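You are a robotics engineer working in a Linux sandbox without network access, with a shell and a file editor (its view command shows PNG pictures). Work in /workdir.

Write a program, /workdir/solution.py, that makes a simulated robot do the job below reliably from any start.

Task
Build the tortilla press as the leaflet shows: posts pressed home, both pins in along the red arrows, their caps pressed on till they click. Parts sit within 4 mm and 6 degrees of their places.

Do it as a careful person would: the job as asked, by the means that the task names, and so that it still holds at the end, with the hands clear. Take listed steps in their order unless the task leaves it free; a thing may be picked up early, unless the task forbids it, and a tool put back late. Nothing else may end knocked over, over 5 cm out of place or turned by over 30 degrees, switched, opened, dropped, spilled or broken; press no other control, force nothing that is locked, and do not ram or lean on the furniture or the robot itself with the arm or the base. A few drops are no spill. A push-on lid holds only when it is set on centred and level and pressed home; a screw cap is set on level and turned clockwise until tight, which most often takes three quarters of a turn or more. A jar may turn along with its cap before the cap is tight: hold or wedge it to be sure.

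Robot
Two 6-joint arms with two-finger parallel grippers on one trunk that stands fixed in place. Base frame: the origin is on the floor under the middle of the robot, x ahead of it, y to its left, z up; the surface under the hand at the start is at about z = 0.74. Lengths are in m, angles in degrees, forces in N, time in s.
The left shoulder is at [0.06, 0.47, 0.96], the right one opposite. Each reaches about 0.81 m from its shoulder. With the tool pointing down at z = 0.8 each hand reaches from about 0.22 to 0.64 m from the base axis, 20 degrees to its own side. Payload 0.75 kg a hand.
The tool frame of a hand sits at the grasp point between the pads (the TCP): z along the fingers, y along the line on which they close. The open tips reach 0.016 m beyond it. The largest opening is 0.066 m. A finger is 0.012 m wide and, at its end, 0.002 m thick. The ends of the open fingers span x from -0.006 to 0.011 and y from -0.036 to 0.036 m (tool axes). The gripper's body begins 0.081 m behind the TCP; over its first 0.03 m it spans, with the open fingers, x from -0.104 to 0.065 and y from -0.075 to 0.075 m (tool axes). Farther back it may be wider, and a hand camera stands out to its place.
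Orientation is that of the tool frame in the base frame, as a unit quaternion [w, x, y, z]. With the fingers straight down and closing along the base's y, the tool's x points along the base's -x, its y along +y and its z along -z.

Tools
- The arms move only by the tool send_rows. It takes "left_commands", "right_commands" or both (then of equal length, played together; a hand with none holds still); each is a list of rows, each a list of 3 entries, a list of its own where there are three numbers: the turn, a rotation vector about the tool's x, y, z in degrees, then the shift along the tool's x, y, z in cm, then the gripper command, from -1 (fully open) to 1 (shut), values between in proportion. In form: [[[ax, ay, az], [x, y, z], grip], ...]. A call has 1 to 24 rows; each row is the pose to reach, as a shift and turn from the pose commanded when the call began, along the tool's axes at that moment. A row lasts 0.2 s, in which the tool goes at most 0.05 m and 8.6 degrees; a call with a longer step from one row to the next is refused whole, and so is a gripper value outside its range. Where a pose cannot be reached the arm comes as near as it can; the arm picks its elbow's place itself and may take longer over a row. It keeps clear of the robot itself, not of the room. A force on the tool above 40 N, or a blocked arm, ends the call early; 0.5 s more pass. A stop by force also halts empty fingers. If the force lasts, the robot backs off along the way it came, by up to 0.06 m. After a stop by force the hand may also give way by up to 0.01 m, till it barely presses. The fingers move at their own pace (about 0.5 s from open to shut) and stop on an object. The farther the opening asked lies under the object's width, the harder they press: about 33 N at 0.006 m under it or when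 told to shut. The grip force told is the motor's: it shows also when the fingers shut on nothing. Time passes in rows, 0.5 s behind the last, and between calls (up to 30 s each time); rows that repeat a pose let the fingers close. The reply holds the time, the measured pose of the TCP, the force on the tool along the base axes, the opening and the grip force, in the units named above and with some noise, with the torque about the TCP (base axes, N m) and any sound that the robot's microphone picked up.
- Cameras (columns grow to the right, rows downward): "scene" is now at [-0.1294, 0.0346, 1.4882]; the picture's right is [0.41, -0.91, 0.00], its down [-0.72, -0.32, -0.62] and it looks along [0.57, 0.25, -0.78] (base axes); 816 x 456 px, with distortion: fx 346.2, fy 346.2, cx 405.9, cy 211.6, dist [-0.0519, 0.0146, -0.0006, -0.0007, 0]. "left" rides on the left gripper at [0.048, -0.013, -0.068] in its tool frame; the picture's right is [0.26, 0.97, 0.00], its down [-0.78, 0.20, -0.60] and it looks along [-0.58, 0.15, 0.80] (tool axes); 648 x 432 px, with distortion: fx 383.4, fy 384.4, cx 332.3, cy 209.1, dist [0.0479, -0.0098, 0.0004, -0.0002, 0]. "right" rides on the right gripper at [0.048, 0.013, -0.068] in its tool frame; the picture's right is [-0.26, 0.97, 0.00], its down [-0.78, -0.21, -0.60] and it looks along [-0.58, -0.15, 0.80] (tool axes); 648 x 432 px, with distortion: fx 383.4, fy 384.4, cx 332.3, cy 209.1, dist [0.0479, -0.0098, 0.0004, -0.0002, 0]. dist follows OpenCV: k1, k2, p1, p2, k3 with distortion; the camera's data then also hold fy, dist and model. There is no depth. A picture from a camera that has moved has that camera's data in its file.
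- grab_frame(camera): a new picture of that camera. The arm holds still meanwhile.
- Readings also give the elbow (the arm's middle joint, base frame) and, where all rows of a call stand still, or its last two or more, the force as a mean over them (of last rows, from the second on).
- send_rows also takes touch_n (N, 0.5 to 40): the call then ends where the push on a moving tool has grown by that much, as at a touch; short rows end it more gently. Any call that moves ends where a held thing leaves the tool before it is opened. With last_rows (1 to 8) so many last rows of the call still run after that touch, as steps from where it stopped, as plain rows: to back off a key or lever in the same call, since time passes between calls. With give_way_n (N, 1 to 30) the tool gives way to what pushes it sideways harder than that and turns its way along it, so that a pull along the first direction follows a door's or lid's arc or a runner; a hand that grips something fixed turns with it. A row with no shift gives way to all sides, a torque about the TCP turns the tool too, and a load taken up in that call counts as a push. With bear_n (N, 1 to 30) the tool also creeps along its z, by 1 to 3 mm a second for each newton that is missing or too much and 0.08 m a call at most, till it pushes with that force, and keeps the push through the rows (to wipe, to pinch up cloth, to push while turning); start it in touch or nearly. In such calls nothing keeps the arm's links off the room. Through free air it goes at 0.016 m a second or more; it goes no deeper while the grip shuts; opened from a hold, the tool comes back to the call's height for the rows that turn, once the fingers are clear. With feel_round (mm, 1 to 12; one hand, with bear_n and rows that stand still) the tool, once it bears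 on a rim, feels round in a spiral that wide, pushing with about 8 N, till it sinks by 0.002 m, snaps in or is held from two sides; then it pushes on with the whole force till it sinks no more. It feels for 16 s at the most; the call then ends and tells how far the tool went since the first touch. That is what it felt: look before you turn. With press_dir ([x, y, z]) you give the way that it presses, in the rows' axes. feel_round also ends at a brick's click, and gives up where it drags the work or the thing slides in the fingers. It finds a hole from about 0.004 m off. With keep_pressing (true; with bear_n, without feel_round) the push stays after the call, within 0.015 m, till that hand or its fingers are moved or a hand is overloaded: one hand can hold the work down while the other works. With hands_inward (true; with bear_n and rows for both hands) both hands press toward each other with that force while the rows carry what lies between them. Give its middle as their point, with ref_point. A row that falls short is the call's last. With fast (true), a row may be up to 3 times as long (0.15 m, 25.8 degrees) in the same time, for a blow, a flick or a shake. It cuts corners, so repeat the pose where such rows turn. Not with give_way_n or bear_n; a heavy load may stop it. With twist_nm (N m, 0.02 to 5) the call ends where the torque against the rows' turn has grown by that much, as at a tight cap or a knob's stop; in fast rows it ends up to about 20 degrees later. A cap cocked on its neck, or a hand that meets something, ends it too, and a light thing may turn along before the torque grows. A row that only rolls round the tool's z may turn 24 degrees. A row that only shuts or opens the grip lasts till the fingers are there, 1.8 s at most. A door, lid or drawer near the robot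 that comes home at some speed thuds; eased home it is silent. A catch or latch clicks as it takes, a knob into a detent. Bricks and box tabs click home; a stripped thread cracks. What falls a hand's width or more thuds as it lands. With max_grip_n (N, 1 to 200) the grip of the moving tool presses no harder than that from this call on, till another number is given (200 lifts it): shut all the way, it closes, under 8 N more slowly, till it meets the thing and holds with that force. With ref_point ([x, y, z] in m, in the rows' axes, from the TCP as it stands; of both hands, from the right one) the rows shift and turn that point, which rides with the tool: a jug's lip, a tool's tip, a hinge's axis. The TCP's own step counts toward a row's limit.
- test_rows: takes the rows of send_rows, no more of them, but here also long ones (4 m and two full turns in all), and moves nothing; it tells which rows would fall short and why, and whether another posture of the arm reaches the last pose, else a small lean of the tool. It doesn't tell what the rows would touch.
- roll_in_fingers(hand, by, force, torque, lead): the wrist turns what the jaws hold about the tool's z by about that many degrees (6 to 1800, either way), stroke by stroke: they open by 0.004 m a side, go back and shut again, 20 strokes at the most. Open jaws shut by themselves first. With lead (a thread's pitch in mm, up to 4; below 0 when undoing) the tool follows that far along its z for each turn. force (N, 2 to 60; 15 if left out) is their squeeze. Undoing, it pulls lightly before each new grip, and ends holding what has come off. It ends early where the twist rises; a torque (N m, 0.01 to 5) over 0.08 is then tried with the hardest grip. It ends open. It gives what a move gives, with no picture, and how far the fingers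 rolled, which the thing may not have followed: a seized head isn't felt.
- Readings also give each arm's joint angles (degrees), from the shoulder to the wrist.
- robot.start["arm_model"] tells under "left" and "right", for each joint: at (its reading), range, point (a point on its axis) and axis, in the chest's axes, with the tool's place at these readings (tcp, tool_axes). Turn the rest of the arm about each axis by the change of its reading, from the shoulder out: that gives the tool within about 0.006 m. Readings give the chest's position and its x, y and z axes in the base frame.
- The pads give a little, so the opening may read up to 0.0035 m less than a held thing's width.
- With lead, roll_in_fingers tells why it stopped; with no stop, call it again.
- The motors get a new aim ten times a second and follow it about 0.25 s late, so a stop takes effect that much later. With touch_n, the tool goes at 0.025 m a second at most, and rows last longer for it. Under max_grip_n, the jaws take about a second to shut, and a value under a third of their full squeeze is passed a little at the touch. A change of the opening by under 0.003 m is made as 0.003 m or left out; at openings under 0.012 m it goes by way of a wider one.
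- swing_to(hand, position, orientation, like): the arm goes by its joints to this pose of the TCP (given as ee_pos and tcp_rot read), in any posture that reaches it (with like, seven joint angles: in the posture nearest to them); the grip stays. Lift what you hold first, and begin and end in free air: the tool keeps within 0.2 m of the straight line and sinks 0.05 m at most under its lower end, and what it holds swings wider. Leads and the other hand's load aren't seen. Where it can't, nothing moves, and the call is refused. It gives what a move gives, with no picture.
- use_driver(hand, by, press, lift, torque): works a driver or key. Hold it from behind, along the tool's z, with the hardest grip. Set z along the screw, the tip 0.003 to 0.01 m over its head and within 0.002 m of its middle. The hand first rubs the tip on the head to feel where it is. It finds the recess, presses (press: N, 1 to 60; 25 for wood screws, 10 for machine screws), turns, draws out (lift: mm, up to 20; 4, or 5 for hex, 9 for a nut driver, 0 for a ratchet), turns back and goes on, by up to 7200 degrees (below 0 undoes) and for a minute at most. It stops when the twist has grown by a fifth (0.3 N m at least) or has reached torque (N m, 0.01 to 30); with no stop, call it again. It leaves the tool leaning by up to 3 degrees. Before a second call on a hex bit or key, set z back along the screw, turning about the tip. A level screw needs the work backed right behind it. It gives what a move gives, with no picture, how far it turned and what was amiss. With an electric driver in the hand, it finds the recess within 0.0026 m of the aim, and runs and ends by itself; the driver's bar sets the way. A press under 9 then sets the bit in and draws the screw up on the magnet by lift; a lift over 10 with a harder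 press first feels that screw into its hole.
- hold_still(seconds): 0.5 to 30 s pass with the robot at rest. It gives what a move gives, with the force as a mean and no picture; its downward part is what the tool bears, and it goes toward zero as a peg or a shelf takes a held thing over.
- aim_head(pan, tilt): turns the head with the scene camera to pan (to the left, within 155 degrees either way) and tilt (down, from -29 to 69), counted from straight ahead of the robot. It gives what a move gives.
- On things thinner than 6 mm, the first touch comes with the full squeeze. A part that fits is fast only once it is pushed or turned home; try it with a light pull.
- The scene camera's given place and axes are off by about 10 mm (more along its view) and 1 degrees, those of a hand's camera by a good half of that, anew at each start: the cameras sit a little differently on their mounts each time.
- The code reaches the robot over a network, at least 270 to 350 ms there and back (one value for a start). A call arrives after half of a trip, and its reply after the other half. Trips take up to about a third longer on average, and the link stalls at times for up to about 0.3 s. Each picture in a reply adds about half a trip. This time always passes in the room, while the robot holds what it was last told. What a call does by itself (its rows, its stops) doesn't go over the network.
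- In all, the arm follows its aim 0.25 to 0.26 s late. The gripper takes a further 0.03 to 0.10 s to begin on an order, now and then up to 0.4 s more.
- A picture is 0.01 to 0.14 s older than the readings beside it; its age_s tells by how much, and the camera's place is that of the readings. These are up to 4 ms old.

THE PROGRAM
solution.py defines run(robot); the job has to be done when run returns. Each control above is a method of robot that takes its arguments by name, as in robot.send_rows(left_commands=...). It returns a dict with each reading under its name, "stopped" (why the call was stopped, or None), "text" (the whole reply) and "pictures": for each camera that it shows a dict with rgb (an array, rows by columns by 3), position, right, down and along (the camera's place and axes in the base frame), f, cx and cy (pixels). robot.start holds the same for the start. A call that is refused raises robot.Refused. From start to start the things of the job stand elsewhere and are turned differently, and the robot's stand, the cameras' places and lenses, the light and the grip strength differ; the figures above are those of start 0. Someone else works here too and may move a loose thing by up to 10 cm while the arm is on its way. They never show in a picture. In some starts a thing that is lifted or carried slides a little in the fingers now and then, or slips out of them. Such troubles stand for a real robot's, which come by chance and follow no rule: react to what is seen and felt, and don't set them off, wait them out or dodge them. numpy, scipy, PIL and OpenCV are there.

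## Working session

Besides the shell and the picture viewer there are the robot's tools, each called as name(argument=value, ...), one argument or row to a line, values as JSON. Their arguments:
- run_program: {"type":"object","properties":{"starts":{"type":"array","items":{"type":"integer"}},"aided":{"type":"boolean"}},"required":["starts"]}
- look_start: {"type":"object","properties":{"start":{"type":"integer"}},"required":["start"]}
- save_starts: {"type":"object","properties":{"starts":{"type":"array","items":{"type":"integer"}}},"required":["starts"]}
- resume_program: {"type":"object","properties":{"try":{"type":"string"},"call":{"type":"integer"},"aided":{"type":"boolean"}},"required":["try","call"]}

Start 0 reads:
time: 0.0
left_ee_pos: [0.3479, 0.0677, 1.0113]
left_tcp_rot: [-0.004, 0.0, 1.0, 0.006]
left_ft_force: [0.1, 0.3, 1.0]
left_ft_torque: [0.01, -0.02, 0.01]
left_opening: 0.066
left_finger_force: 0.1
left_joint angles: [54.4, 29.2, 0.0, 57.4, 0.0, 94.4, 54.3]
left_elbow: [0.1751, 0.309, 1.1929]
right_ee_pos: [0.3073, -0.1765, 1.0646]
right_tcp_rot: [-0.003, -0.001, 1.0, -0.003]
right_ft_force: [-0.3, -0.2, -0.4]
right_ft_torque: [0.02, 0.0, -0.05]
right_opening: 0.066
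right_finger_force: 0.0
right_joint angles: [49.8, 5.0, 0.0, 82.9, 0.1, 92.5, 49.7]
right_elbow: [0.115, -0.4051, 1.2543]
chest position: [-0.0001, -0.0, 0.9599]
chest axes: [[1.0, -0.0002, 0.0], [0.0002, 1.0, 0.0], [0.0, 0.0, 1.0]]
head pan, tilt: [24.0, 51.5]
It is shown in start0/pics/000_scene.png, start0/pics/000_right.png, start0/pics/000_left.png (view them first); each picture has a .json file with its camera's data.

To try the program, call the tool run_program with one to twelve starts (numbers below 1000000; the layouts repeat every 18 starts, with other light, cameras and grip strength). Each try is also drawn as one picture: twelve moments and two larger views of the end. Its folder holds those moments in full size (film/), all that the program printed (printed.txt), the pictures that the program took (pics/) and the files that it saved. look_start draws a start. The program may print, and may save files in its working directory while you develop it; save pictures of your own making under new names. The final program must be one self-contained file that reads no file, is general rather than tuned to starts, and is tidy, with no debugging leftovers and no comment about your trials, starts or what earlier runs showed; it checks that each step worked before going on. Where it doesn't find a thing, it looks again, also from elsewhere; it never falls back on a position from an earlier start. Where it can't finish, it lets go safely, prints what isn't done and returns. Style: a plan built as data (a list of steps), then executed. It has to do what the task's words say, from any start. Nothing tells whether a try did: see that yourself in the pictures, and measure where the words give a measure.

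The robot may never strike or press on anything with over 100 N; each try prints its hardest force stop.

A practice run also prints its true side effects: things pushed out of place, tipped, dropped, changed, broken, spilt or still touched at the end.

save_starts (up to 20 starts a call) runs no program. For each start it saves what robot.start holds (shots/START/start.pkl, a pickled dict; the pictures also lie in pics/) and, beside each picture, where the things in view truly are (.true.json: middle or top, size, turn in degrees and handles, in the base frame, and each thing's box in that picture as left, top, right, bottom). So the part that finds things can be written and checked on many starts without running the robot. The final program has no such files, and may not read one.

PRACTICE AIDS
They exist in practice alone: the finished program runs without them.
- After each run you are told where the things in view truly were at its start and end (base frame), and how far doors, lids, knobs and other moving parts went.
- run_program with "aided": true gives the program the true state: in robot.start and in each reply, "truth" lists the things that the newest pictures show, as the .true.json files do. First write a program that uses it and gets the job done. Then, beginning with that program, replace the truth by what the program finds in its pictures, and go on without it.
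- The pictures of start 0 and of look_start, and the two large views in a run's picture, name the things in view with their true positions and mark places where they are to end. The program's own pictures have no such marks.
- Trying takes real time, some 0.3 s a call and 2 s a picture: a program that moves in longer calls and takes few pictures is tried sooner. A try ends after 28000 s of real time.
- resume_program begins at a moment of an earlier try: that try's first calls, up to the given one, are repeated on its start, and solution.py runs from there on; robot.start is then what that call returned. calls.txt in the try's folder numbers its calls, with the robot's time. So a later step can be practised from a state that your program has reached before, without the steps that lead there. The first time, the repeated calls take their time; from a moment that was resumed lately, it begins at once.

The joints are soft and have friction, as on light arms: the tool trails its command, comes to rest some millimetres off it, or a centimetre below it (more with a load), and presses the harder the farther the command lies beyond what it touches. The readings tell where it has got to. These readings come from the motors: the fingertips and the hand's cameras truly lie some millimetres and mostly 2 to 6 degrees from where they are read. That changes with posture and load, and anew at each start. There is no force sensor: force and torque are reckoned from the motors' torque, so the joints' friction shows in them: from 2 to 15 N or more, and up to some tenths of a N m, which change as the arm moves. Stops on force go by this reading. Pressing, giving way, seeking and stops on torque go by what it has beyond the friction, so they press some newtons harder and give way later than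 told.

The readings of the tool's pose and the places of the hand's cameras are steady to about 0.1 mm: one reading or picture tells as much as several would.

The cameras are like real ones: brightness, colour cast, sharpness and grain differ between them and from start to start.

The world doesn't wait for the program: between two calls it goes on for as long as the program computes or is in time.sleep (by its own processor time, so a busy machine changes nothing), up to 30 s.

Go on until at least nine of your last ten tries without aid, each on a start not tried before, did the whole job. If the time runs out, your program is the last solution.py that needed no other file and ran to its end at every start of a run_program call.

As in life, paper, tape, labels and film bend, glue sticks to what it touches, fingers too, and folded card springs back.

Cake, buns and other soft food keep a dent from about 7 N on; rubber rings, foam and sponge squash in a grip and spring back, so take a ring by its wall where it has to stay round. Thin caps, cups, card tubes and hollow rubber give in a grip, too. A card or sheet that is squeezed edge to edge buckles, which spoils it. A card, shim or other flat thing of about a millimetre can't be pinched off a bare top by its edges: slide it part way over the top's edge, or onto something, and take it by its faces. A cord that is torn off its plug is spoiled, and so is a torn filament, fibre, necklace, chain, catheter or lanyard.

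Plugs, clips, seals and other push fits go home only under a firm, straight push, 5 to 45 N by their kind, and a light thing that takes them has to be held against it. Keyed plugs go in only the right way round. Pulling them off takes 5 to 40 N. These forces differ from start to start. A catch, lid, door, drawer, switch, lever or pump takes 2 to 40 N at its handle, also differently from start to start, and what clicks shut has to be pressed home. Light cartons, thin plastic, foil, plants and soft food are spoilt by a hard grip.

```bash
cd /workdir; ls -laR . | head -60; cat start0/pics/*.json; nproc; free -g; python3 -V
```

```text
.:
total 16
drwxr-xr-x  4 agent agent 4096 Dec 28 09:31 .
drwxr-xr-x 22 root  root  4096 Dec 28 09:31 ..
drwxr-xr-x  2 agent agent 4096 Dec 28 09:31 pics
drwxr-xr-x  3 agent agent 4096 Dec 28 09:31 start0

./pics:
total 8
drwxr-xr-x 2 agent agent 4096 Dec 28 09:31 .
drwxr-xr-x 4 agent agent 4096 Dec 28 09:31 ..

./start0:
total 12
drwxr-xr-x 3 agent agent 4096 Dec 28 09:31 .
drwxr-xr-x 4 agent agent 4096 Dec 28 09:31 ..
drwxr-xr-x 2 agent agent 4096 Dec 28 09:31 pics

./start0/pics:
total 1160
drwxr-xr-x 2 agent agent   4096 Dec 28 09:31 .
drwxr-xr-x 3 agent agent   4096 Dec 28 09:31 ..
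-rw-r--r-- 1 agent agent    273 Jan  1  1970 000_left.json
-rw-r--r-- 1 agent agent 369992 Jan  1  1970 000_left.png
-rw-r--r-- 1 agent agent    279 Jan  1  1970 000_right.json
-rw-r--r-- 1 agent agent 383191 Jan  1  1970 000_right.png
-rw-r--r-- 1 agent agent    279 Jan  1  1970 000_scene.json
-rw-r--r-- 1 agent agent 405680 Jan  1  1970 000_scene.png
{"position": [0.301, 0.0545, 1.0805], "right": [-0.2546, 0.967, 0.0135], "down": [0.7813, 0.1974, 0.5921], "along": [0.57, 0.1612, -0.8057], "f": 383.4, "cx": 332.3, "cy": 209.1, "fy": 384.4, "dist": [0.0479, -0.0098, 0.0004, -0.0002, 0], "model": "radial", "age_s": 0.026}{"position": [0.2602, -0.1631, 1.1321], "right": [0.2551, 0.9669, -0.007], "down": [0.7793, -0.2014, 0.5935], "along": [0.5725, -0.1568, -0.8048], "f": 383.4, "cx": 332.3, "cy": 209.1, "fy": 384.4, "dist": [0.0479, -0.0098, 0.0004, -0.0002, 0], "model": "radial", "age_s": 0.045}{"position": [-0.1294, 0.0346, 1.4882], "right": [0.4063, -0.9138, 0.0], "down": [-0.7156, -0.3182, -0.6219], "along": [0.5682, 0.2526, -0.7831], "f": 346.2, "cx": 405.9, "cy": 211.6, "fy": 346.2, "dist": [-0.0519, 0.0146, -0.0006, -0.0007, 0], "model": "radial", "age_s": 0.037}2
               total        used        free      shared  buff/cache   available
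Mem:               3           0           3           0           0           3
Swap:              0           0           0
Python 3.13.15
```

View /workdir/start0/pics/000_scene.png

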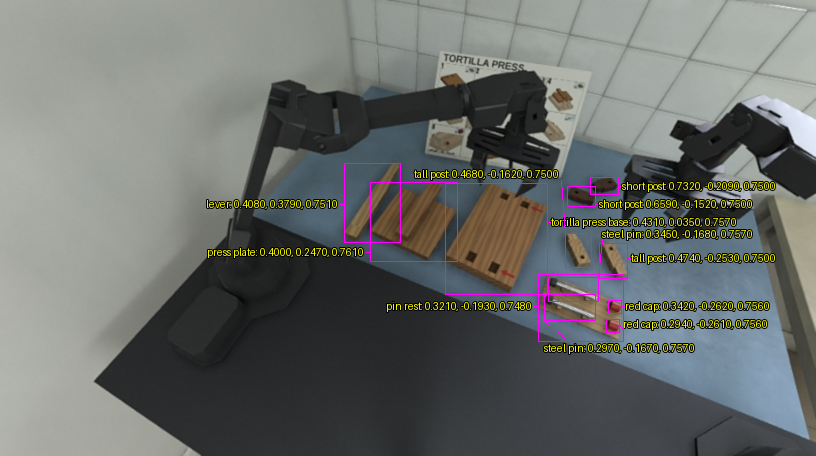

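View /workdir/start0/pics/000_right.png

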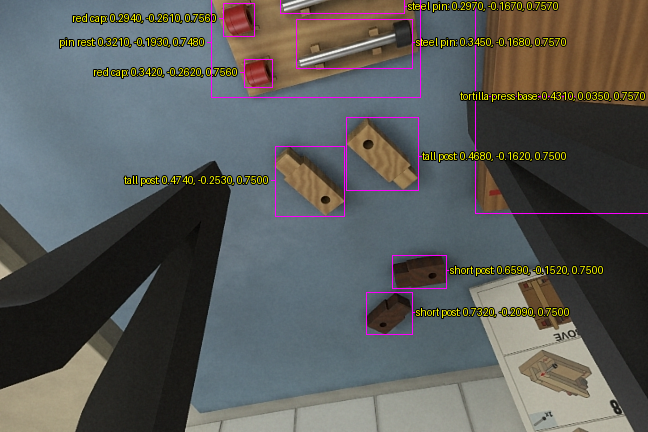

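View /workdir/start0/pics/000_left.png

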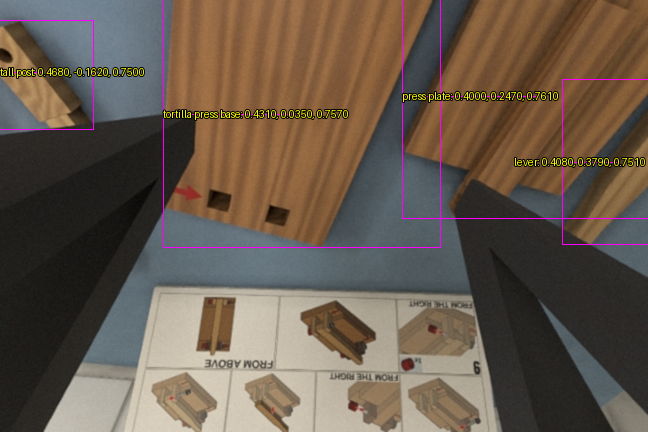

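save_starts(
  starts=[0,1,2,3,4,5,6,7,8,9,10,11,12,13,14,15,16,17],
)

```text
shots/0: start.pkl, pics/000_scene.true.json, pics/000_right.true.json, pics/000_left.true.json
shots/1: start.pkl, pics/000_scene.true.json, pics/000_right.true.json, pics/000_left.true.json
shots/2: start.pkl, pics/000_scene.true.json, pics/000_right.true.json, pics/000_left.true.json
shots/3: start.pkl, pics/000_scene.true.json, pics/000_right.true.json, pics/000_left.true.json
shots/4: start.pkl, pics/000_scene.true.json, pics/000_right.true.json, pics/000_left.true.json
shots/5: start.pkl, pics/000_scene.true.json, pics/000_right.true.json, pics/000_left.true.json
shots/6: start.pkl, pics/000_scene.true.json, pics/000_right.true.json, pics/000_left.true.json
shots/7: start.pkl, pics/000_scene.true.json, pics/000_right.true.json, pics/000_left.true.json
shots/8: start.pkl, pics/000_scene.true.json, pics/000_right.true.json, pics/000_left.true.json
shots/9: start.pkl, pics/000_scene.true.json, pics/000_right.true.json, pics/000_left.true.json
shots/10: start.pkl, pics/000_scene.true.json, pics/000_right.true.json, pics/000_left.true.json
shots/11: start.pkl, pics/000_scene.true.json, pics/000_right.true.json, pics/000_left.true.json
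shots/12: start.pkl, pics/000_scene.true.json, pics/000_right.true.json, pics/000_left.true.json
shots/13: start.pkl, pics/000_scene.true.json, pics/000_right.true.json, pics/000_left.true.json
shots/14: start.pkl, pics/000_scene.true.json, pics/000_right.true.json, pics/000_left.true.json
shots/15: start.pkl, pics/000_scene.true.json, pics/000_right.true.json, pics/000_left.true.json
shots/16: start.pkl, pics/000_scene.true.json, pics/000_right.true.json, pics/000_left.true.json
shots/17: start.pkl, pics/000_scene.true.json, pics/000_right.true.json, pics/000_left.true.json
```

```bash
cd /workdir; ls shots/0 shots/0/pics; cat shots/0/pics/000_scene.true.json; echo; python3 -c "
import pickle
d=pickle.load(open('shots/0/start.pkl','rb'))
for k,v in d.items():
    if k=='pictures':
        for c,p in v.items(): print(c,{a:(b if a!='rgb' else b.shape) for a,b in p.items()})
    else: print(k,repr(v))
"; pip list 2>/dev/null
```

```text
shots/0:
pics
start.pkl

shots/0/pics:
000_left.json
000_left.png
000_left.true.json
000_right.json
000_right.png
000_right.true.json
000_scene.json
000_scene.png
000_scene.true.json
{"time_s": 0.0, "things": [{"name": "tortilla press base", "centre": [0.431, 0.035, 0.757], "size": [0.17, 0.276, 0.034], "yaw": 83.0, "tilt": 0, "foot_top_z": [0.74, 0.774], "box": [445, 183, 547, 294]}, {"name": "press plate", "centre": [0.4, 0.247, 0.761], "size": [0.17, 0.212, 0.042], "yaw": -95.0, "tilt": 0, "foot_top_z": [0.74, 0.782], "box": [370, 182, 457, 261]}, {"name": "lever", "centre": [0.408, 0.379, 0.751], "size": [0.036, 0.285, 0.022], "yaw": -89.0, "tilt": 0, "foot_top_z": [0.74, 0.762], "box": [344, 163, 400, 242]}, {"name": "steel pin", "centre": [0.345, -0.168, 0.757], "size": [0.022, 0.022, 0.108], "yaw": -2.0, "tilt": 90, "foot_top_z": [0.745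, 0.769], "box": [548, 277, 598, 301]}, {"name": "steel pin", "centre": [0.297, -0.167, 0.757], "size": [0.022, 0.022, 0.108], "yaw": -2.0, "tilt": 90, "foot_top_z": [0.745, 0.769], "box": [544, 294, 595, 320]}, {"name": "short post", "centre": [0.732, -0.209, 0.75], "size": [0.02, 0.036, 0.068], "yaw": 130.0, "tilt": 90, "foot_top_z": [0.74, 0.76], "box": [590, 177, 618, 194]}, {"name": "short post", "centre": [0.659, -0.152, 0.75], "size": [0.02, 0.036, 0.068], "yaw": -94.0, "tilt": 90, "foot_top_z": [0.74, 0.76], "box": [567, 186, 595, 206]}, {"name": "tall post", "centre": [0.468, -0.162, 0.75], "size": [0.02, 0.032, 0.09], "yaw": 30.0, "tilt": 90, "foot_top_z": [0.74, 0.76], "box": [565, 233, 591, 267]}, {"name": "tall post", "centre": [0.474, -0.253, 0.75], "size": [0.02, 0.032, 0.09], "yaw": -153.0, "tilt": 90, "foot_top_z": [0.74, 0.76], "box": [599, 243, 627, 278]}, {"name": "red cap", "centre": [0.342, -0.262, 0.756], "size": [0.022, 0.022, 0.02], "yaw": -2.0, "tilt": 90, "foot_top_z": [0.744, 0.768], "box": [608, 300, 621, 313]}, {"name": "red cap", "centre": [0.294, -0.261, 0.756], "size": [0.022, 0.022, 0.02], "yaw": -2.0, "tilt": 90, "foot_top_z": [0.744, 0.768], "box": [606, 319, 619, 332]}, {"name": "pin rest", "centre": [0.321, -0.193, 0.748], "size": [0.176, 0.092, 0.016], "yaw": -92.0, "tilt": 0, "foot_top_z": [0.74, 0.756], "box": [538, 274, 623, 341]}]}
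stopped None
text 'time: 0.0\nleft_ee_pos: [0.3479, 0.0677, 1.0113]\nleft_tcp_rot: [-0.004, 0.0, 1.0, 0.006]\nleft_ft_force: [0.1, 0.3, 1.0]\nleft_ft_torque: [0.01, -0.02, 0.01]\nleft_opening: 0.066\nleft_finger_force: 0.1\nleft_joint angles: [54.4, 29.2, 0.0, 57.4, 0.0, 94.4, 54.3]\nleft_elbow: [0.1751, 0.309, 1.1929]\nright_ee_pos: [0.3073, -0.1765, 1.0646]\nright_tcp_rot: [-0.003, -0.001, 1.0, -0.003]\nright_ft_force: [-0.3, -0.2, -0.4]\nright_ft_torque: [0.02, 0.0, -0.05]\nright_opening: 0.066\nright_finger_force: 0.0\nright_joint angles: [49.8, 5.0, 0.0, 82.9, 0.1, 92.5, 49.7]\nright_elbow: [0.115, -0.4051, 1.2543]\nchest position: [-0.0001, -0.0, 0.9599]\nchest axes: [[1.0, -0.0002, 0.0], [0.0002, 1.0, 0.0], [0.0, 0.0, 1.0]]\nhead pan, tilt: [24.0, 51.5]'
time 0.0
left_ee_pos [0.3479, 0.0677, 1.0113]
left_tcp_rot [-0.004, 0.0, 1.0, 0.006]
left_ft_force [0.1, 0.3, 1.0]
left_ft_torque [0.01, -0.02, 0.01]
left_opening 0.066
left_finger_force 0.1
left_joint angles [54.4, 29.2, 0.0, 57.4, 0.0, 94.4, 54.3]
left_elbow [0.1751, 0.309, 1.1929]
right_ee_pos [0.3073, -0.1765, 1.0646]
right_tcp_rot [-0.003, -0.001, 1.0, -0.003]
right_ft_force [-0.3, -0.2, -0.4]
right_ft_torque [0.02, 0.0, -0.05]
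right_opening 0.066
right_finger_force 0.0
right_joint angles [49.8, 5.0, 0.0, 82.9, 0.1, 92.5, 49.7]
right_elbow [0.115, -0.4051, 1.2543]
chest position [-0.0001, -0.0, 0.9599]
chest axes [[1.0, -0.0002, 0.0], [0.0002, 1.0, 0.0], [0.0, 0.0, 1.0]]
head pan, tilt [24.0, 51.5]
scene {'position': array([-0.1294,  0.0346,  1.4882]), 'right': array([ 0.4063, -0.9138,  0.    ]), 'down': array([-0.7156, -0.3182, -0.6219]), 'along': array([ 0.5682,  0.2526, -0.7831]), 'f': 346.2, 'cx': 405.9, 'cy': 211.6, 'fy': 346.2, 'dist': array([-0.0519,  0.0146, -0.0006, -0.0007,  0.    ]), 'model': 'radial', 'age_s': 0.037, 'rgb': (456, 816, 3)}
right {'position': array([ 0.2602, -0.1631,  1.1321]), 'right': array([ 0.2551,  0.9669, -0.007 ]), 'down': array([ 0.7793, -0.2014,  0.5935]), 'along': array([ 0.5725, -0.1568, -0.8048]), 'f': 383.4, 'cx': 332.3, 'cy': 209.1, 'fy': 384.4, 'dist': array([ 0.0479, -0.0098,  0.0004, -0.0002,  0.    ]), 'model': 'radial', 'age_s': 0.045, 'rgb': (432, 648, 3)}
left {'position': array([0.301 , 0.0545, 1.0805]), 'right': array([-0.2546,  0.967 ,  0.0135]), 'down': array([0.7813, 0.1974, 0.5921]), 'along': array([ 0.57  ,  0.1612, -0.8057]), 'f': 383.4, 'cx': 332.3, 'cy': 209.1, 'fy': 384.4, 'dist': array([ 0.0479, -0.0098,  0.0004, -0.0002,  0.    ]), 'model': 'radial', 'age_s': 0.026, 'rgb': (432, 648, 3)}
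arm_model {'left': {'at': [54.41, 29.17, 0.0, 57.36, 0.02, 94.35, 54.34], 'range': [[-175.0, 175.0], [-104.0, 70.0], [0.0, 0.0], [2.0, 178.0], [-175.0, 175.0], [-105.0, 126.0], [-175.0, 175.0]], 'point': [[0.06, 0.47, -0.048], [0.06, 0.47, 0.0], [0.06, 0.47, 0.0], [0.1754, 0.3088, 0.2329], [0.2915, 0.1464, 0.245], [0.3496, 0.0653, 0.2511], [0.3487, 0.0666, 0.1463]], 'axis': [[0.0, 0.0, -1.0], [0.8132, 0.582, 0.0], [0.0, 0.0, 0.0], [0.8132, 0.582, 0.0], [-0.5809, 0.8117, -0.0605], [0.8132, 0.5819, -0.0004], [0.0093, -0.0123, 0.9999]], 'slides': [False, False, False, False, False, False, False], 'tcp': [0.3478, 0.0677, 0.0513], 'tool_axes': [[-1.0, 0.0005, 0.0085], [0.0006, 0.9999, 0.0123], [-0.0085, 0.0123, -0.9999]]}, 'right': {'at': [49.82, 5.04, 0.0, 82.94, 0.09, 92.47, 49.68], 'range': [[-175.0, 175.0], [-104.0, 70.0], [0.0, 0.0], [2.0, 178.0], [-175.0, 175.0], [-105.0, 126.0], [-175.0, 175.0]], 'point': [[0.06, -0.47, -0.0481], [0.06, -0.47, 0.0], [0.06, -0.47, 0.0], [0.1153, -0.4045, 0.2936], [0.2442, -0.2518, 0.3007], [0.3087, -0.1755, 0.3042], [0.308, -0.176, 0.1995]], 'axis': [[0.0, 0.0, 1.0], [-0.7641, 0.6451, 0.0], [0.0, 0.0, 0.0], [-0.7641, 0.6451, 0.0], [0.6447, 0.7636, 0.0353], [-0.7641, 0.6451, 0.0016], [-0.0062, -0.0049, -1.0]], 'slides': [False, False, False, False, False, False, False], 'tcp': [0.3075, -0.1764, 0.1045], 'tool_axes': [[-1.0, -0.0017, 0.0055], [-0.0017, 1.0, -0.0049], [-0.0055, -0.0049, -1.0]]}}
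```

```bash
cd /workdir; python3 -c "
import json,pickle,numpy as np,cv2
print(cv2.__version__, np.__version__)
import scipy; print(scipy.__version__)
for s in range(18):
    d=pickle.load(open(f'shots/{s}/start.pkl','rb'))
    print('---',s,d['left_ee_pos'],d['right_ee_pos'],d['head pan, tilt'],d['chest position'], d['pictures']['scene']['position'], d['pictures']['scene']['f'], d['pictures']['left']['f'], d['arm_model']['left']['point'][1])
    t={}
    for c in ['scene','left','right']:
        for x in json.load(open(f'shots/{s}/pics/000_{c}.true.json'))['things']:
            t[(x['name'],tuple(x['centre']))]=x
    for k,x in sorted(t.items()): print('  ',x['name'],x['centre'],x['size'],x['yaw'],x['tilt'],x['foot_top_z'])
ims=[cv2.imread(f'shots/{s}/pics/000_scene.png') for s in range(18)]
for k in range(3):
    cv2.imwrite(f'pics/m{k}.png',np.vstack([np.hstack(ims[k*6+i*2:k*6+i*2+2]) for i in range(3)]))
"
```

```text
4.12.0 2.3.5
1.16.1
--- 0 [0.3479, 0.0677, 1.0113] [0.3073, -0.1765, 1.0646] [24.0, 51.5] [-0.0001, -0.0, 0.9599] [-0.1294  0.0346  1.4882] 346.2 383.4 [0.06, 0.47, 0.0]
   lever [0.408, 0.379, 0.751] [0.036, 0.285, 0.022] -89.0 0 [0.74, 0.762]
   pin rest [0.321, -0.193, 0.748] [0.176, 0.092, 0.016] -92.0 0 [0.74, 0.756]
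   press plate [0.4, 0.247, 0.761] [0.17, 0.212, 0.042] -95.0 0 [0.74, 0.782]
   red cap [0.294, -0.261, 0.756] [0.022, 0.022, 0.02] -2.0 90 [0.744, 0.768]
   red cap [0.342, -0.262, 0.756] [0.022, 0.022, 0.02] -2.0 90 [0.744, 0.768]
   short post [0.659, -0.152, 0.75] [0.02, 0.036, 0.068] -94.0 90 [0.74, 0.76]
   short post [0.732, -0.209, 0.75] [0.02, 0.036, 0.068] 130.0 90 [0.74, 0.76]
   steel pin [0.297, -0.167, 0.757] [0.022, 0.022, 0.108] -2.0 90 [0.745, 0.769]
   steel pin [0.345, -0.168, 0.757] [0.022, 0.022, 0.108] -2.0 90 [0.745, 0.769]
   tall post [0.468, -0.162, 0.75] [0.02, 0.032, 0.09] 30.0 90 [0.74, 0.76]
   tall post [0.474, -0.253, 0.75] [0.02, 0.032, 0.09] -153.0 90 [0.74, 0.76]
   tortilla press base [0.431, 0.035, 0.757] [0.17, 0.276, 0.034] 83.0 0 [0.74, 0.774]
--- 1 [0.2893, 0.0269, 1.0532] [0.4211, -0.3527, 1.0428] [6.7, 46.3] [-0.0001, -0.0, 0.9599] [-0.117   0.0106  1.4963] 338.9 383.4 [0.06, 0.47, 0.0]
   lever [0.41, 0.444, 0.751] [0.036, 0.285, 0.022] 115.0 0 [0.74, 0.762]
   pin rest [0.268, -0.292, 0.748] [0.176, 0.092, 0.016] -96.0 0 [0.74, 0.756]
   press plate [0.358, 0.216, 0.761] [0.17, 0.212, 0.042] -68.0 0 [0.74, 0.782]
   red cap [0.236, -0.356, 0.756] [0.022, 0.022, 0.02] -6.0 90 [0.744, 0.768]
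   red cap [0.284, -0.362, 0.756] [0.022, 0.022, 0.02] -6.0 90 [0.744, 0.768]
   short post [0.331, -0.473, 0.75] [0.02, 0.036, 0.068] -136.0 90 [0.74, 0.76]
   short post [0.395, -0.36, 0.75] [0.02, 0.036, 0.068] 118.0 90 [0.74, 0.76]
   steel pin [0.246, -0.263, 0.757] [0.022, 0.022, 0.108] -6.0 90 [0.745, 0.769]
   steel pin [0.294, -0.268, 0.757] [0.022, 0.022, 0.108] -6.0 90 [0.745, 0.769]
   tall post [0.411, -0.258, 0.75] [0.02, 0.032, 0.09] -28.0 90 [0.74, 0.76]
   tall post [0.656, -0.211, 0.75] [0.02, 0.032, 0.09] -18.0 90 [0.74, 0.76]
   tortilla press base [0.349, -0.064, 0.757] [0.17, 0.276, 0.034] -94.0 0 [0.74, 0.774]
--- 2 [0.2833, 0.0631, 1.0656] [0.3891, -0.26, 1.0636] [16.8, 48.8] [0.0001, -0.0, 0.96] [-0.1227  0.0255  1.4925] 400.0 383.4 [0.06, 0.47, 0.0]
   lever [0.42, 0.402, 0.751] [0.036, 0.285, 0.022] 84.0 0 [0.74, 0.762]
   pin rest [0.266, -0.225, 0.748] [0.176, 0.092, 0.016] -75.0 0 [0.74, 0.756]
   press plate [0.419, 0.237, 0.761] [0.17, 0.212, 0.042] -91.0 0 [0.74, 0.782]
   red cap [0.259, -0.297, 0.756] [0.022, 0.022, 0.02] 15.0 90 [0.744, 0.768]
   red cap [0.306, -0.285, 0.756] [0.022, 0.022, 0.02] 15.0 90 [0.744, 0.768]
   short post [0.399, -0.195, 0.75] [0.02, 0.036, 0.068] -126.0 90 [0.74, 0.76]
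   short post [0.504, -0.246, 0.75] [0.02, 0.036, 0.068] -83.0 90 [0.74, 0.76]
   steel pin [0.235, -0.206, 0.757] [0.022, 0.022, 0.108] 15.0 90 [0.745, 0.769]
   steel pin [0.282, -0.194, 0.757] [0.022, 0.022, 0.108] 15.0 90 [0.745, 0.769]
   tall post [0.412, -0.303, 0.75] [0.02, 0.032, 0.09] 149.0 90 [0.74, 0.76]
   tall post [0.472, -0.114, 0.75] [0.02, 0.032, 0.09] -67.0 90 [0.74, 0.76]
   tortilla press base [0.358, 0.042, 0.757] [0.17, 0.276, 0.034] -91.0 0 [0.74, 0.774]
--- 3 [0.2818, 0.0674, 1.0632] [0.4168, -0.2779, 0.998] [0.0, 53.9] [-0.0001, 0.0, 0.9601] [-1.2490e-01  1.0000e-04  1.4848e+00] 366.9 383.4 [0.06, 0.47, 0.0]
   leaflet [0.732, -0.001, 0.873] [0.42, 0.193, 0.265] -90.0 0 [0.74, 1.005]
   lever [0.384, 0.368, 0.751] [0.036, 0.285, 0.022] -91.0 0 [0.74, 0.762]
   pin rest [0.346, -0.315, 0.748] [0.176, 0.092, 0.016] -71.0 0 [0.74, 0.756]
   press plate [0.442, 0.198, 0.761] [0.17, 0.212, 0.042] -84.0 0 [0.74, 0.782]
   red cap [0.345, -0.388, 0.756] [0.022, 0.022, 0.02] 19.0 90 [0.744, 0.768]
   red cap [0.391, -0.372, 0.756] [0.022, 0.022, 0.02] 19.0 90 [0.744, 0.768]
   short post [0.217, 0.022, 0.75] [0.02, 0.036, 0.068] -86.0 90 [0.74, 0.76]
   short post [0.559, -0.307, 0.75] [0.02, 0.036, 0.068] -148.0 90 [0.74, 0.76]
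   steel pin [0.315, -0.299, 0.757] [0.022, 0.022, 0.108] 19.0 90 [0.745, 0.769]
   steel pin [0.36, -0.283, 0.757] [0.022, 0.022, 0.108] 19.0 90 [0.745, 0.769]
   tall post [0.259, -0.142, 0.75] [0.02, 0.032, 0.09] 18.0 90 [0.74, 0.76]
   tall post [0.498, -0.185, 0.75] [0.02, 0.032, 0.09] 96.0 90 [0.74, 0.76]
   tortilla press base [0.464, -0.011, 0.757] [0.17, 0.276, 0.034] 88.0 0 [0.74, 0.774]
--- 4 [0.3535, 0.012, 0.9599] [0.4095, -0.3933, 1.0457] [1.7, 49.2] [-0.0, -0.0001, 0.96] [-0.1194  0.0026  1.4918] 314.6 383.4 [0.06, 0.47, 0.0]
   leaflet [0.741, -0.101, 0.873] [0.42, 0.193, 0.265] -87.0 0 [0.74, 1.005]
   lever [0.415, 0.313, 0.751] [0.036, 0.285, 0.022] -77.0 0 [0.74, 0.762]
   pin rest [0.267, -0.346, 0.748] [0.176, 0.092, 0.016] -85.0 0 [0.74, 0.756]
   press plate [0.418, 0.137, 0.761] [0.17, 0.212, 0.042] -82.0 0 [0.74, 0.782]
   red cap [0.249, -0.416, 0.756] [0.022, 0.022, 0.02] 5.0 90 [0.744, 0.768]
   red cap [0.296, -0.412, 0.756] [0.022, 0.022, 0.02] 5.0 90 [0.744, 0.768]
   short post [0.401, -0.259, 0.75] [0.02, 0.036, 0.068] -74.0 90 [0.74, 0.76]
   short post [0.563, -0.38, 0.75] [0.02, 0.036, 0.068] -147.0 90 [0.74, 0.76]
   steel pin [0.24, -0.323, 0.757] [0.022, 0.022, 0.108] 5.0 90 [0.745, 0.769]
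   steel pin [0.288, -0.318, 0.757] [0.022, 0.022, 0.108] 5.0 90 [0.745, 0.769]
   tall post [0.416, -0.407, 0.75] [0.02, 0.032, 0.09] -109.0 90 [0.74, 0.76]
   tall post [0.493, -0.225, 0.75] [0.02, 0.032, 0.09] -7.0 90 [0.74, 0.76]
   tortilla press base [0.42, -0.069, 0.757] [0.17, 0.276, 0.034] -89.0 0 [0.74, 0.774]
--- 5 [0.3215, 0.1492, 1.0332] [0.3722, -0.192, 1.0169] [12.8, 44.9] [-0.0, -0.0001, 0.9599] [-0.1172  0.0204  1.4985] 329.6 383.4 [0.06, 0.47, 0.0]
   lever [0.433, 0.479, 0.751] [0.036, 0.285, 0.022] -75.0 0 [0.74, 0.762]
   pin rest [0.316, -0.154, 0.748] [0.176, 0.092, 0.016] -93.0 0 [0.74, 0.756]
   press plate [0.451, 0.285, 0.761] [0.17, 0.212, 0.042] -90.0 0 [0.74, 0.782]
   red cap [0.288, -0.22, 0.756] [0.022, 0.022, 0.02] -3.0 90 [0.744, 0.768]
   red cap [0.336, -0.223, 0.756] [0.022, 0.022, 0.02] -3.0 90 [0.744, 0.768]
   short post [0.284, -0.344, 0.75] [0.02, 0.036, 0.068] 122.0 90 [0.74, 0.76]
   short post [0.527, -0.165, 0.75] [0.02, 0.036, 0.068] -59.0 90 [0.74, 0.76]
   steel pin [0.293, -0.126, 0.757] [0.022, 0.022, 0.108] -3.0 90 [0.745, 0.769]
   steel pin [0.34, -0.129, 0.757] [0.022, 0.022, 0.108] -3.0 90 [0.745, 0.769]
   tall post [0.484, -0.074, 0.75] [0.02, 0.032, 0.09] -153.0 90 [0.74, 0.76]
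   tall post [0.649, -0.152, 0.75] [0.02, 0.032, 0.09] -164.0 90 [0.74, 0.76]
   tortilla press base [0.45, 0.079, 0.757] [0.17, 0.276, 0.034] -96.0 0 [0.74, 0.774]
--- 6 [0.3911, 0.1481, 0.9633] [0.4066, -0.2677, 1.0433] [1.9, 55.8] [0.0001, -0.0, 0.96] [-0.1272  0.0026  1.4822] 346.5 383.4 [0.06, 0.47, 0.0]
   lever [0.41, 0.452, 0.751] [0.036, 0.285, 0.022] -77.0 0 [0.74, 0.762]
   pin rest [0.39, -0.227, 0.748] [0.176, 0.092, 0.016] -81.0 0 [0.74, 0.756]
   press plate [0.526, 0.259, 0.761] [0.17, 0.212, 0.042] -101.0 0 [0.74, 0.782]
   red cap [0.377, -0.298, 0.756] [0.022, 0.022, 0.02] 9.0 90 [0.744, 0.768]
   red cap [0.424, -0.29, 0.756] [0.022, 0.022, 0.02] 9.0 90 [0.744, 0.768]
   short post [0.27, -0.108, 0.75] [0.02, 0.036, 0.068] 88.0 90 [0.74, 0.76]
   short post [0.585, -0.149, 0.75] [0.02, 0.036, 0.068] -158.0 90 [0.74, 0.76]
   steel pin [0.361, -0.205, 0.757] [0.022, 0.022, 0.108] 9.0 90 [0.745, 0.769]
   steel pin [0.409, -0.197, 0.757] [0.022, 0.022, 0.108] 9.0 90 [0.745, 0.769]
   tall post [0.269, 0.012, 0.75] [0.02, 0.032, 0.09] -142.0 90 [0.74, 0.76]
   tall post [0.5, -0.142, 0.75] [0.02, 0.032, 0.09] 71.0 90 [0.74, 0.76]
   tortilla press base [0.455, 0.037, 0.757] [0.17, 0.276, 0.034] -97.0 0 [0.74, 0.774]
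--- 7 [0.3497, 0.0558, 0.9917] [0.4576, -0.3684, 1.0457] [-4.3, 51.1] [0.0001, -0.0001, 0.9598] [-0.1217 -0.0064  1.4889] 327.6 383.4 [0.06, 0.47, 0.0]
   lever [0.459, 0.385, 0.751] [0.036, 0.285, 0.022] -95.0 0 [0.74, 0.762]
   pin rest [0.468, -0.259, 0.748] [0.176, 0.092, 0.016] -80.0 0 [0.74, 0.756]
   press plate [0.512, 0.202, 0.761] [0.17, 0.212, 0.042] -90.0 0 [0.74, 0.782]
   red cap [0.456, -0.33, 0.756] [0.022, 0.022, 0.02] 10.0 90 [0.744, 0.768]
   red cap [0.504, -0.322, 0.756] [0.022, 0.022, 0.02] 10.0 90 [0.744, 0.768]
   short post [0.294, -0.401, 0.75] [0.02, 0.036, 0.068] -114.0 90 [0.74, 0.76]
   short post [0.586, -0.216, 0.75] [0.02, 0.036, 0.068] 24.0 90 [0.74, 0.76]
   steel pin [0.439, -0.238, 0.757] [0.022, 0.022, 0.108] 10.0 90 [0.745, 0.769]
   steel pin [0.487, -0.229, 0.757] [0.022, 0.022, 0.108] 10.0 90 [0.745, 0.769]
   tall post [0.338, -0.274, 0.75] [0.02, 0.032, 0.09] 59.0 90 [0.74, 0.76]
   tall post [0.639, -0.405, 0.75] [0.02, 0.032, 0.09] 161.0 90 [0.74, 0.76]
   tortilla press base [0.442, -0.034, 0.757] [0.17, 0.276, 0.034] -101.0 0 [0.74, 0.774]
--- 8 [0.3535, 0.0106, 0.9949] [0.3377, -0.2469, 1.0512] [-12.7, 45.2] [-0.0, -0.0001, 0.9601] [-0.1175 -0.0202  1.498 ] 374.4 383.4 [0.06, 0.47, 0.0]
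   lever [0.562, 0.302, 0.751] [0.036, 0.285, 0.022] -71.0 0 [0.74, 0.762]
   pin rest [0.43, -0.338, 0.748] [0.176, 0.092, 0.016] -118.0 0 [0.74, 0.756]
   press plate [0.577, 0.131, 0.761] [0.17, 0.212, 0.042] -88.0 0 [0.74, 0.782]
   red cap [0.376, -0.386, 0.756] [0.022, 0.022, 0.02] -28.0 90 [0.744, 0.768]
   red cap [0.418, -0.409, 0.756] [0.022, 0.022, 0.02] -28.0 90 [0.744, 0.768]
   short post [0.504, -0.2, 0.75] [0.02, 0.036, 0.068] 179.0 90 [0.74, 0.76]
   short post [0.724, -0.287, 0.75] [0.02, 0.036, 0.068] 95.0 90 [0.74, 0.76]
   steel pin [0.42, -0.303, 0.757] [0.022, 0.022, 0.108] -28.0 90 [0.745, 0.769]
   steel pin [0.463, -0.326, 0.757] [0.022, 0.022, 0.108] -28.0 90 [0.745, 0.769]
   tall post [0.381, -0.231, 0.75] [0.02, 0.032, 0.09] -158.0 90 [0.74, 0.76]
   tall post [0.617, -0.272, 0.75] [0.02, 0.032, 0.09] 76.0 90 [0.74, 0.76]
   tortilla press base [0.498, -0.068, 0.757] [0.17, 0.276, 0.034] -93.0 0 [0.74, 0.774]
--- 9 [0.3495, 0.0544, 0.9913] [0.3583, -0.2956, 1.0108] [-6.7, 44.0] [0.0001, -0.0001, 0.9601] [-0.1147 -0.0109  1.4999] 360.2 383.4 [0.06, 0.47, 0.0]
   lever [0.573, 0.355, 0.751] [0.036, 0.285, 0.022] -88.0 0 [0.74, 0.762]
   pin rest [0.318, -0.27, 0.748] [0.176, 0.092, 0.016] -91.0 0 [0.74, 0.756]
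   press plate [0.452, 0.201, 0.761] [0.17, 0.212, 0.042] 94.0 0 [0.74, 0.782]
   red cap [0.293, -0.338, 0.756] [0.022, 0.022, 0.02] -1.0 90 [0.744, 0.768]
   red cap [0.341, -0.338, 0.756] [0.022, 0.022, 0.02] -1.0 90 [0.744, 0.768]
   short post [0.464, -0.196, 0.75] [0.02, 0.036, 0.068] 55.0 90 [0.74, 0.76]
   short post [0.633, -0.203, 0.75] [0.02, 0.036, 0.068] -107.0 90 [0.74, 0.76]
   steel pin [0.294, -0.244, 0.757] [0.022, 0.022, 0.108] -1.0 90 [0.745, 0.769]
   steel pin [0.342, -0.244, 0.757] [0.022, 0.022, 0.108] -1.0 90 [0.745, 0.769]
   tall post [0.542, -0.198, 0.75] [0.02, 0.032, 0.09] 57.0 90 [0.74, 0.76]
   tall post [0.562, -0.377, 0.75] [0.02, 0.032, 0.09] 89.0 90 [0.74, 0.76]
   tortilla press base [0.526, -0.047, 0.757] [0.17, 0.276, 0.034] 89.0 0 [0.74, 0.774]
--- 10 [0.3526, 0.0309, 0.9612] [0.3963, -0.2528, 1.0066] [9.4, 48.3] [0.0001, 0.0001, 0.9599] [-0.1197  0.0144  1.4931] 401.4 383.4 [0.06, 0.47, 0.0]
   lever [0.59, 0.388, 0.751] [0.036, 0.285, 0.022] -83.0 0 [0.74, 0.762]
   pin rest [0.391, -0.283, 0.748] [0.176, 0.092, 0.016] -107.0 0 [0.74, 0.756]
   press plate [0.586, 0.206, 0.761] [0.17, 0.212, 0.042] 156.0 0 [0.74, 0.782]
   red cap [0.348, -0.341, 0.756] [0.022, 0.022, 0.02] -17.0 90 [0.744, 0.768]
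   red cap [0.394, -0.355, 0.756] [0.022, 0.022, 0.02] -17.0 90 [0.744, 0.768]
   short post [0.535, -0.338, 0.75] [0.02, 0.036, 0.068] -1.0 90 [0.74, 0.76]
   short post [0.667, -0.348, 0.75] [0.02, 0.036, 0.068] 13.0 90 [0.74, 0.76]
   steel pin [0.375, -0.251, 0.757] [0.022, 0.022, 0.108] -17.0 90 [0.745, 0.769]
   steel pin [0.421, -0.265, 0.757] [0.022, 0.022, 0.108] -17.0 90 [0.745, 0.769]
   tall post [0.529, -0.227, 0.75] [0.02, 0.032, 0.09] 168.0 90 [0.74, 0.76]
   tall post [0.661, -0.243, 0.75] [0.02, 0.032, 0.09] -156.0 90 [0.74, 0.76]
   tortilla press base [0.542, -0.054, 0.757] [0.17, 0.276, 0.034] -100.0 0 [0.74, 0.774]
--- 11 [0.2828, 0.0656, 1.0574] [0.3167, -0.1591, 1.0655] [8.6, 47.2] [-0.0001, -0.0, 0.96] [-0.1183  0.0134  1.4948] 349.0 383.4 [0.06, 0.47, 0.0]
   lever [0.579, 0.423, 0.751] [0.036, 0.285, 0.022] 120.0 0 [0.74, 0.762]
   pin rest [0.442, -0.233, 0.748] [0.176, 0.092, 0.016] -98.0 0 [0.74, 0.756]
   press plate [0.571, 0.23, 0.761] [0.17, 0.212, 0.042] -90.0 0 [0.74, 0.782]
   red cap [0.408, -0.296, 0.756] [0.022, 0.022, 0.02] -8.0 90 [0.744, 0.768]
   red cap [0.455, -0.303, 0.756] [0.022, 0.022, 0.02] -8.0 90 [0.744, 0.768]
   short post [0.393, -0.103, 0.75] [0.02, 0.036, 0.068] -15.0 90 [0.74, 0.76]
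   short post [0.553, -0.336, 0.75] [0.02, 0.036, 0.068] 144.0 90 [0.74, 0.76]
   steel pin [0.421, -0.203, 0.757] [0.022, 0.022, 0.108] -8.0 90 [0.745, 0.769]
   steel pin [0.469, -0.21, 0.757] [0.022, 0.022, 0.108] -8.0 90 [0.745, 0.769]
   tall post [0.668, -0.224, 0.75] [0.02, 0.032, 0.09] 7.0 90 [0.74, 0.76]
   tall post [0.685, -0.131, 0.75] [0.02, 0.032, 0.09] 54.0 90 [0.74, 0.76]
   tortilla press base [0.512, 0.029, 0.757] [0.17, 0.276, 0.034] -93.0 0 [0.74, 0.774]
--- 12 [0.2794, 0.0801, 1.0595] [0.3724, -0.248, 0.9896] [16.4, 54.1] [0.0001, -0.0, 0.9601] [-0.1284  0.0231  1.4846] 323.1 383.4 [0.06, 0.47, 0.0]
   lever [0.509, 0.429, 0.751] [0.036, 0.285, 0.022] -82.0 0 [0.74, 0.762]
   pin rest [0.396, -0.18, 0.748] [0.176, 0.092, 0.016] -75.0 0 [0.74, 0.756]
   press plate [0.496, 0.238, 0.761] [0.17, 0.212, 0.042] -81.0 0 [0.74, 0.782]
   red cap [0.39, -0.252, 0.756] [0.022, 0.022, 0.02] 15.0 90 [0.744, 0.768]
   red cap [0.436, -0.24, 0.756] [0.022, 0.022, 0.02] 15.0 90 [0.744, 0.768]
   short post [0.385, -0.372, 0.75] [0.02, 0.036, 0.068] 116.0 90 [0.74, 0.76]
   short post [0.492, -0.341, 0.75] [0.02, 0.036, 0.068] 3.0 90 [0.74, 0.76]
   steel pin [0.366, -0.161, 0.757] [0.022, 0.022, 0.108] 15.0 90 [0.745, 0.769]
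   steel pin [0.412, -0.149, 0.757] [0.022, 0.022, 0.108] 15.0 90 [0.745, 0.769]
   tall post [0.255, -0.166, 0.75] [0.02, 0.032, 0.09] -77.0 90 [0.74, 0.76]
   tall post [0.665, -0.19, 0.75] [0.02, 0.032, 0.09] 21.0 90 [0.74, 0.76]
   tortilla press base [0.411, 0.021, 0.757] [0.17, 0.276, 0.034] -91.0 0 [0.74, 0.774]
--- 13 [0.353, 0.0292, 0.9877] [0.3625, -0.2788, 1.0932] [-3.0, 60.1] [-0.0001, 0.0001, 0.9602] [-0.133  -0.0039  1.4764] 411.7 383.4 [0.06, 0.47, 0.0]
   lever [0.392, 0.418, 0.751] [0.036, 0.285, 0.022] -62.0 0 [0.74, 0.762]
   pin rest [0.339, -0.282, 0.748] [0.176, 0.092, 0.016] -96.0 0 [0.74, 0.756]
   press plate [0.355, 0.207, 0.761] [0.17, 0.212, 0.042] -98.0 0 [0.74, 0.782]
   red cap [0.306, -0.347, 0.756] [0.022, 0.022, 0.02] -6.0 90 [0.744, 0.768]
   red cap [0.354, -0.352, 0.756] [0.022, 0.022, 0.02] -6.0 90 [0.744, 0.768]
   short post [0.449, -0.247, 0.75] [0.02, 0.036, 0.068] 167.0 90 [0.74, 0.76]
   short post [0.469, -0.45, 0.75] [0.02, 0.036, 0.068] -171.0 90 [0.74, 0.76]
   steel pin [0.317, -0.254, 0.757] [0.022, 0.022, 0.108] -6.0 90 [0.745, 0.769]
   steel pin [0.365, -0.259, 0.757] [0.022, 0.022, 0.108] -6.0 90 [0.745, 0.769]
   tall post [0.361, -0.453, 0.75] [0.02, 0.032, 0.09] -177.0 90 [0.74, 0.76]
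   tall post [0.564, -0.284, 0.75] [0.02, 0.032, 0.09] 131.0 90 [0.74, 0.76]
   tortilla press base [0.376, -0.049, 0.757] [0.17, 0.276, 0.034] -106.0 0 [0.74, 0.774]
--- 14 [0.3985, 0.238, 1.0022] [0.2806, -0.0741, 1.0806] [13.8, 59.9] [-0.0001, 0.0001, 0.9601] [-0.1348  0.0178  1.4766] 385.9 383.4 [0.06, 0.47, 0.0]
   lever [0.419, 0.524, 0.751] [0.036, 0.285, 0.022] -40.0 0 [0.74, 0.762]
   pin rest [0.263, -0.194, 0.748] [0.176, 0.092, 0.016] -88.0 0 [0.74, 0.756]
   press plate [0.392, 0.285, 0.761] [0.17, 0.212, 0.042] -91.0 0 [0.74, 0.782]
   red cap [0.24, -0.263, 0.756] [0.022, 0.022, 0.02] 2.0 90 [0.744, 0.768]
   red cap [0.288, -0.261, 0.756] [0.022, 0.022, 0.02] 2.0 90 [0.744, 0.768]
   short post [0.323, -0.058, 0.75] [0.02, 0.036, 0.068] 0.0 90 [0.74, 0.76]
   short post [0.578, -0.008, 0.75] [0.02, 0.036, 0.068] 17.0 90 [0.74, 0.76]
   steel pin [0.237, -0.169, 0.757] [0.022, 0.022, 0.108] 2.0 90 [0.745, 0.769]
   steel pin [0.285, -0.167, 0.757] [0.022, 0.022, 0.108] 2.0 90 [0.745, 0.769]
   tall post [0.43, -0.1, 0.75] [0.02, 0.032, 0.09] -170.0 90 [0.74, 0.76]
   tall post [0.484, -0.212, 0.75] [0.02, 0.032, 0.09] -19.0 90 [0.74, 0.76]
   tortilla press base [0.349, 0.084, 0.757] [0.17, 0.276, 0.034] -93.0 0 [0.74, 0.774]
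--- 15 [0.3342, 0.1151, 1.0076] [0.3419, -0.241, 1.0186] [15.3, 61.0] [-0.0001, 0.0, 0.9599] [-0.1368  0.0191  1.4751] 385.3 383.4 [0.06, 0.47, 0.0]
   lever [0.478, 0.464, 0.751] [0.036, 0.285, 0.022] -86.0 0 [0.74, 0.762]
   pin rest [0.338, -0.158, 0.748] [0.176, 0.092, 0.016] -72.0 0 [0.74, 0.756]
   press plate [0.489, 0.279, 0.761] [0.17, 0.212, 0.042] -88.0 0 [0.74, 0.782]
   red cap [0.336, -0.23, 0.756] [0.022, 0.022, 0.02] 18.0 90 [0.744, 0.768]
   red cap [0.381, -0.215, 0.756] [0.022, 0.022, 0.02] 18.0 90 [0.744, 0.768]
   short post [0.495, -0.264, 0.75] [0.02, 0.036, 0.068] -92.0 90 [0.74, 0.76]
   short post [0.514, -0.127, 0.75] [0.02, 0.036, 0.068] 172.0 90 [0.74, 0.76]
   steel pin [0.306, -0.141, 0.757] [0.022, 0.022, 0.108] 18.0 90 [0.745, 0.769]
   steel pin [0.352, -0.126, 0.757] [0.022, 0.022, 0.108] 18.0 90 [0.745, 0.769]
   tall post [0.411, -0.356, 0.75] [0.02, 0.032, 0.09] -134.0 90 [0.74, 0.76]
   tall post [0.618, -0.255, 0.75] [0.02, 0.032, 0.09] 128.0 90 [0.74, 0.76]
   tortilla press base [0.492, 0.063, 0.757] [0.17, 0.276, 0.034] 98.0 0 [0.74, 0.774]
--- 16 [0.3054, 0.1797, 1.0664] [0.3412, -0.0946, 1.0286] [7.4, 50.5] [-0.0001, -0.0001, 0.96] [-0.1216  0.0112  1.4897] 427.5 383.4 [0.06, 0.47, 0.0]
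   lever [0.353, 0.522, 0.751] [0.036, 0.285, 0.022] -77.0 0 [0.74, 0.762]
   pin rest [0.366, -0.106, 0.748] [0.176, 0.092, 0.016] -105.0 0 [0.74, 0.756]
   press plate [0.451, 0.35, 0.761] [0.17, 0.212, 0.042] -86.0 0 [0.74, 0.782]
   red cap [0.325, -0.165, 0.756] [0.022, 0.022, 0.02] -15.0 90 [0.744, 0.768]
   red cap [0.371, -0.178, 0.756] [0.022, 0.022, 0.02] -15.0 90 [0.744, 0.768]
   short post [0.535, -0.019, 0.75] [0.02, 0.036, 0.068] -42.0 90 [0.74, 0.76]
   short post [0.549, -0.164, 0.75] [0.02, 0.036, 0.068] 124.0 90 [0.74, 0.76]
   steel pin [0.349, -0.074, 0.757] [0.022, 0.022, 0.108] -15.0 90 [0.745, 0.769]
   steel pin [0.396, -0.087, 0.757] [0.022, 0.022, 0.108] -15.0 90 [0.745, 0.769]
   tall post [0.254, -0.047, 0.75] [0.02, 0.032, 0.09] -100.0 90 [0.74, 0.76]
   tall post [0.433, -0.257, 0.75] [0.02, 0.032, 0.09] 161.0 90 [0.74, 0.76]
   tortilla press base [0.402, 0.14, 0.757] [0.17, 0.276, 0.034] 90.0 0 [0.74, 0.774]
--- 17 [0.2901, -0.0063, 1.0377] [0.3073, -0.4168, 1.0739] [-9.3, 55.1] [-0.0001, 0.0001, 0.96] [-0.1274 -0.0129  1.4831] 428.0 383.4 [0.06, 0.47, 0.0]
   lever [0.422, 0.318, 0.751] [0.036, 0.285, 0.022] -74.0 0 [0.74, 0.762]
   pin rest [0.376, -0.312, 0.748] [0.176, 0.092, 0.016] -86.0 0 [0.74, 0.756]
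   press plate [0.428, 0.142, 0.761] [0.17, 0.212, 0.042] -98.0 0 [0.74, 0.782]
   red cap [0.356, -0.381, 0.756] [0.022, 0.022, 0.02] 4.0 90 [0.744, 0.768]
   red cap [0.404, -0.378, 0.756] [0.022, 0.022, 0.02] 4.0 90 [0.744, 0.768]
   short post [0.501, -0.346, 0.75] [0.02, 0.036, 0.068] -32.0 90 [0.74, 0.76]
   short post [0.638, -0.157, 0.75] [0.02, 0.036, 0.068] 171.0 90 [0.74, 0.76]
   steel pin [0.35, -0.288, 0.757] [0.022, 0.022, 0.108] 4.0 90 [0.745, 0.769]
   steel pin [0.398, -0.284, 0.757] [0.022, 0.022, 0.108] 4.0 90 [0.745, 0.769]
   tall post [0.362, -0.475, 0.75] [0.02, 0.032, 0.09] 58.0 90 [0.74, 0.76]
   tall post [0.612, -0.407, 0.75] [0.02, 0.032, 0.09] 14.0 90 [0.74, 0.76]
   tortilla press base [0.434, -0.102, 0.757] [0.17, 0.276, 0.034] -97.0 0 [0.74, 0.774]
```

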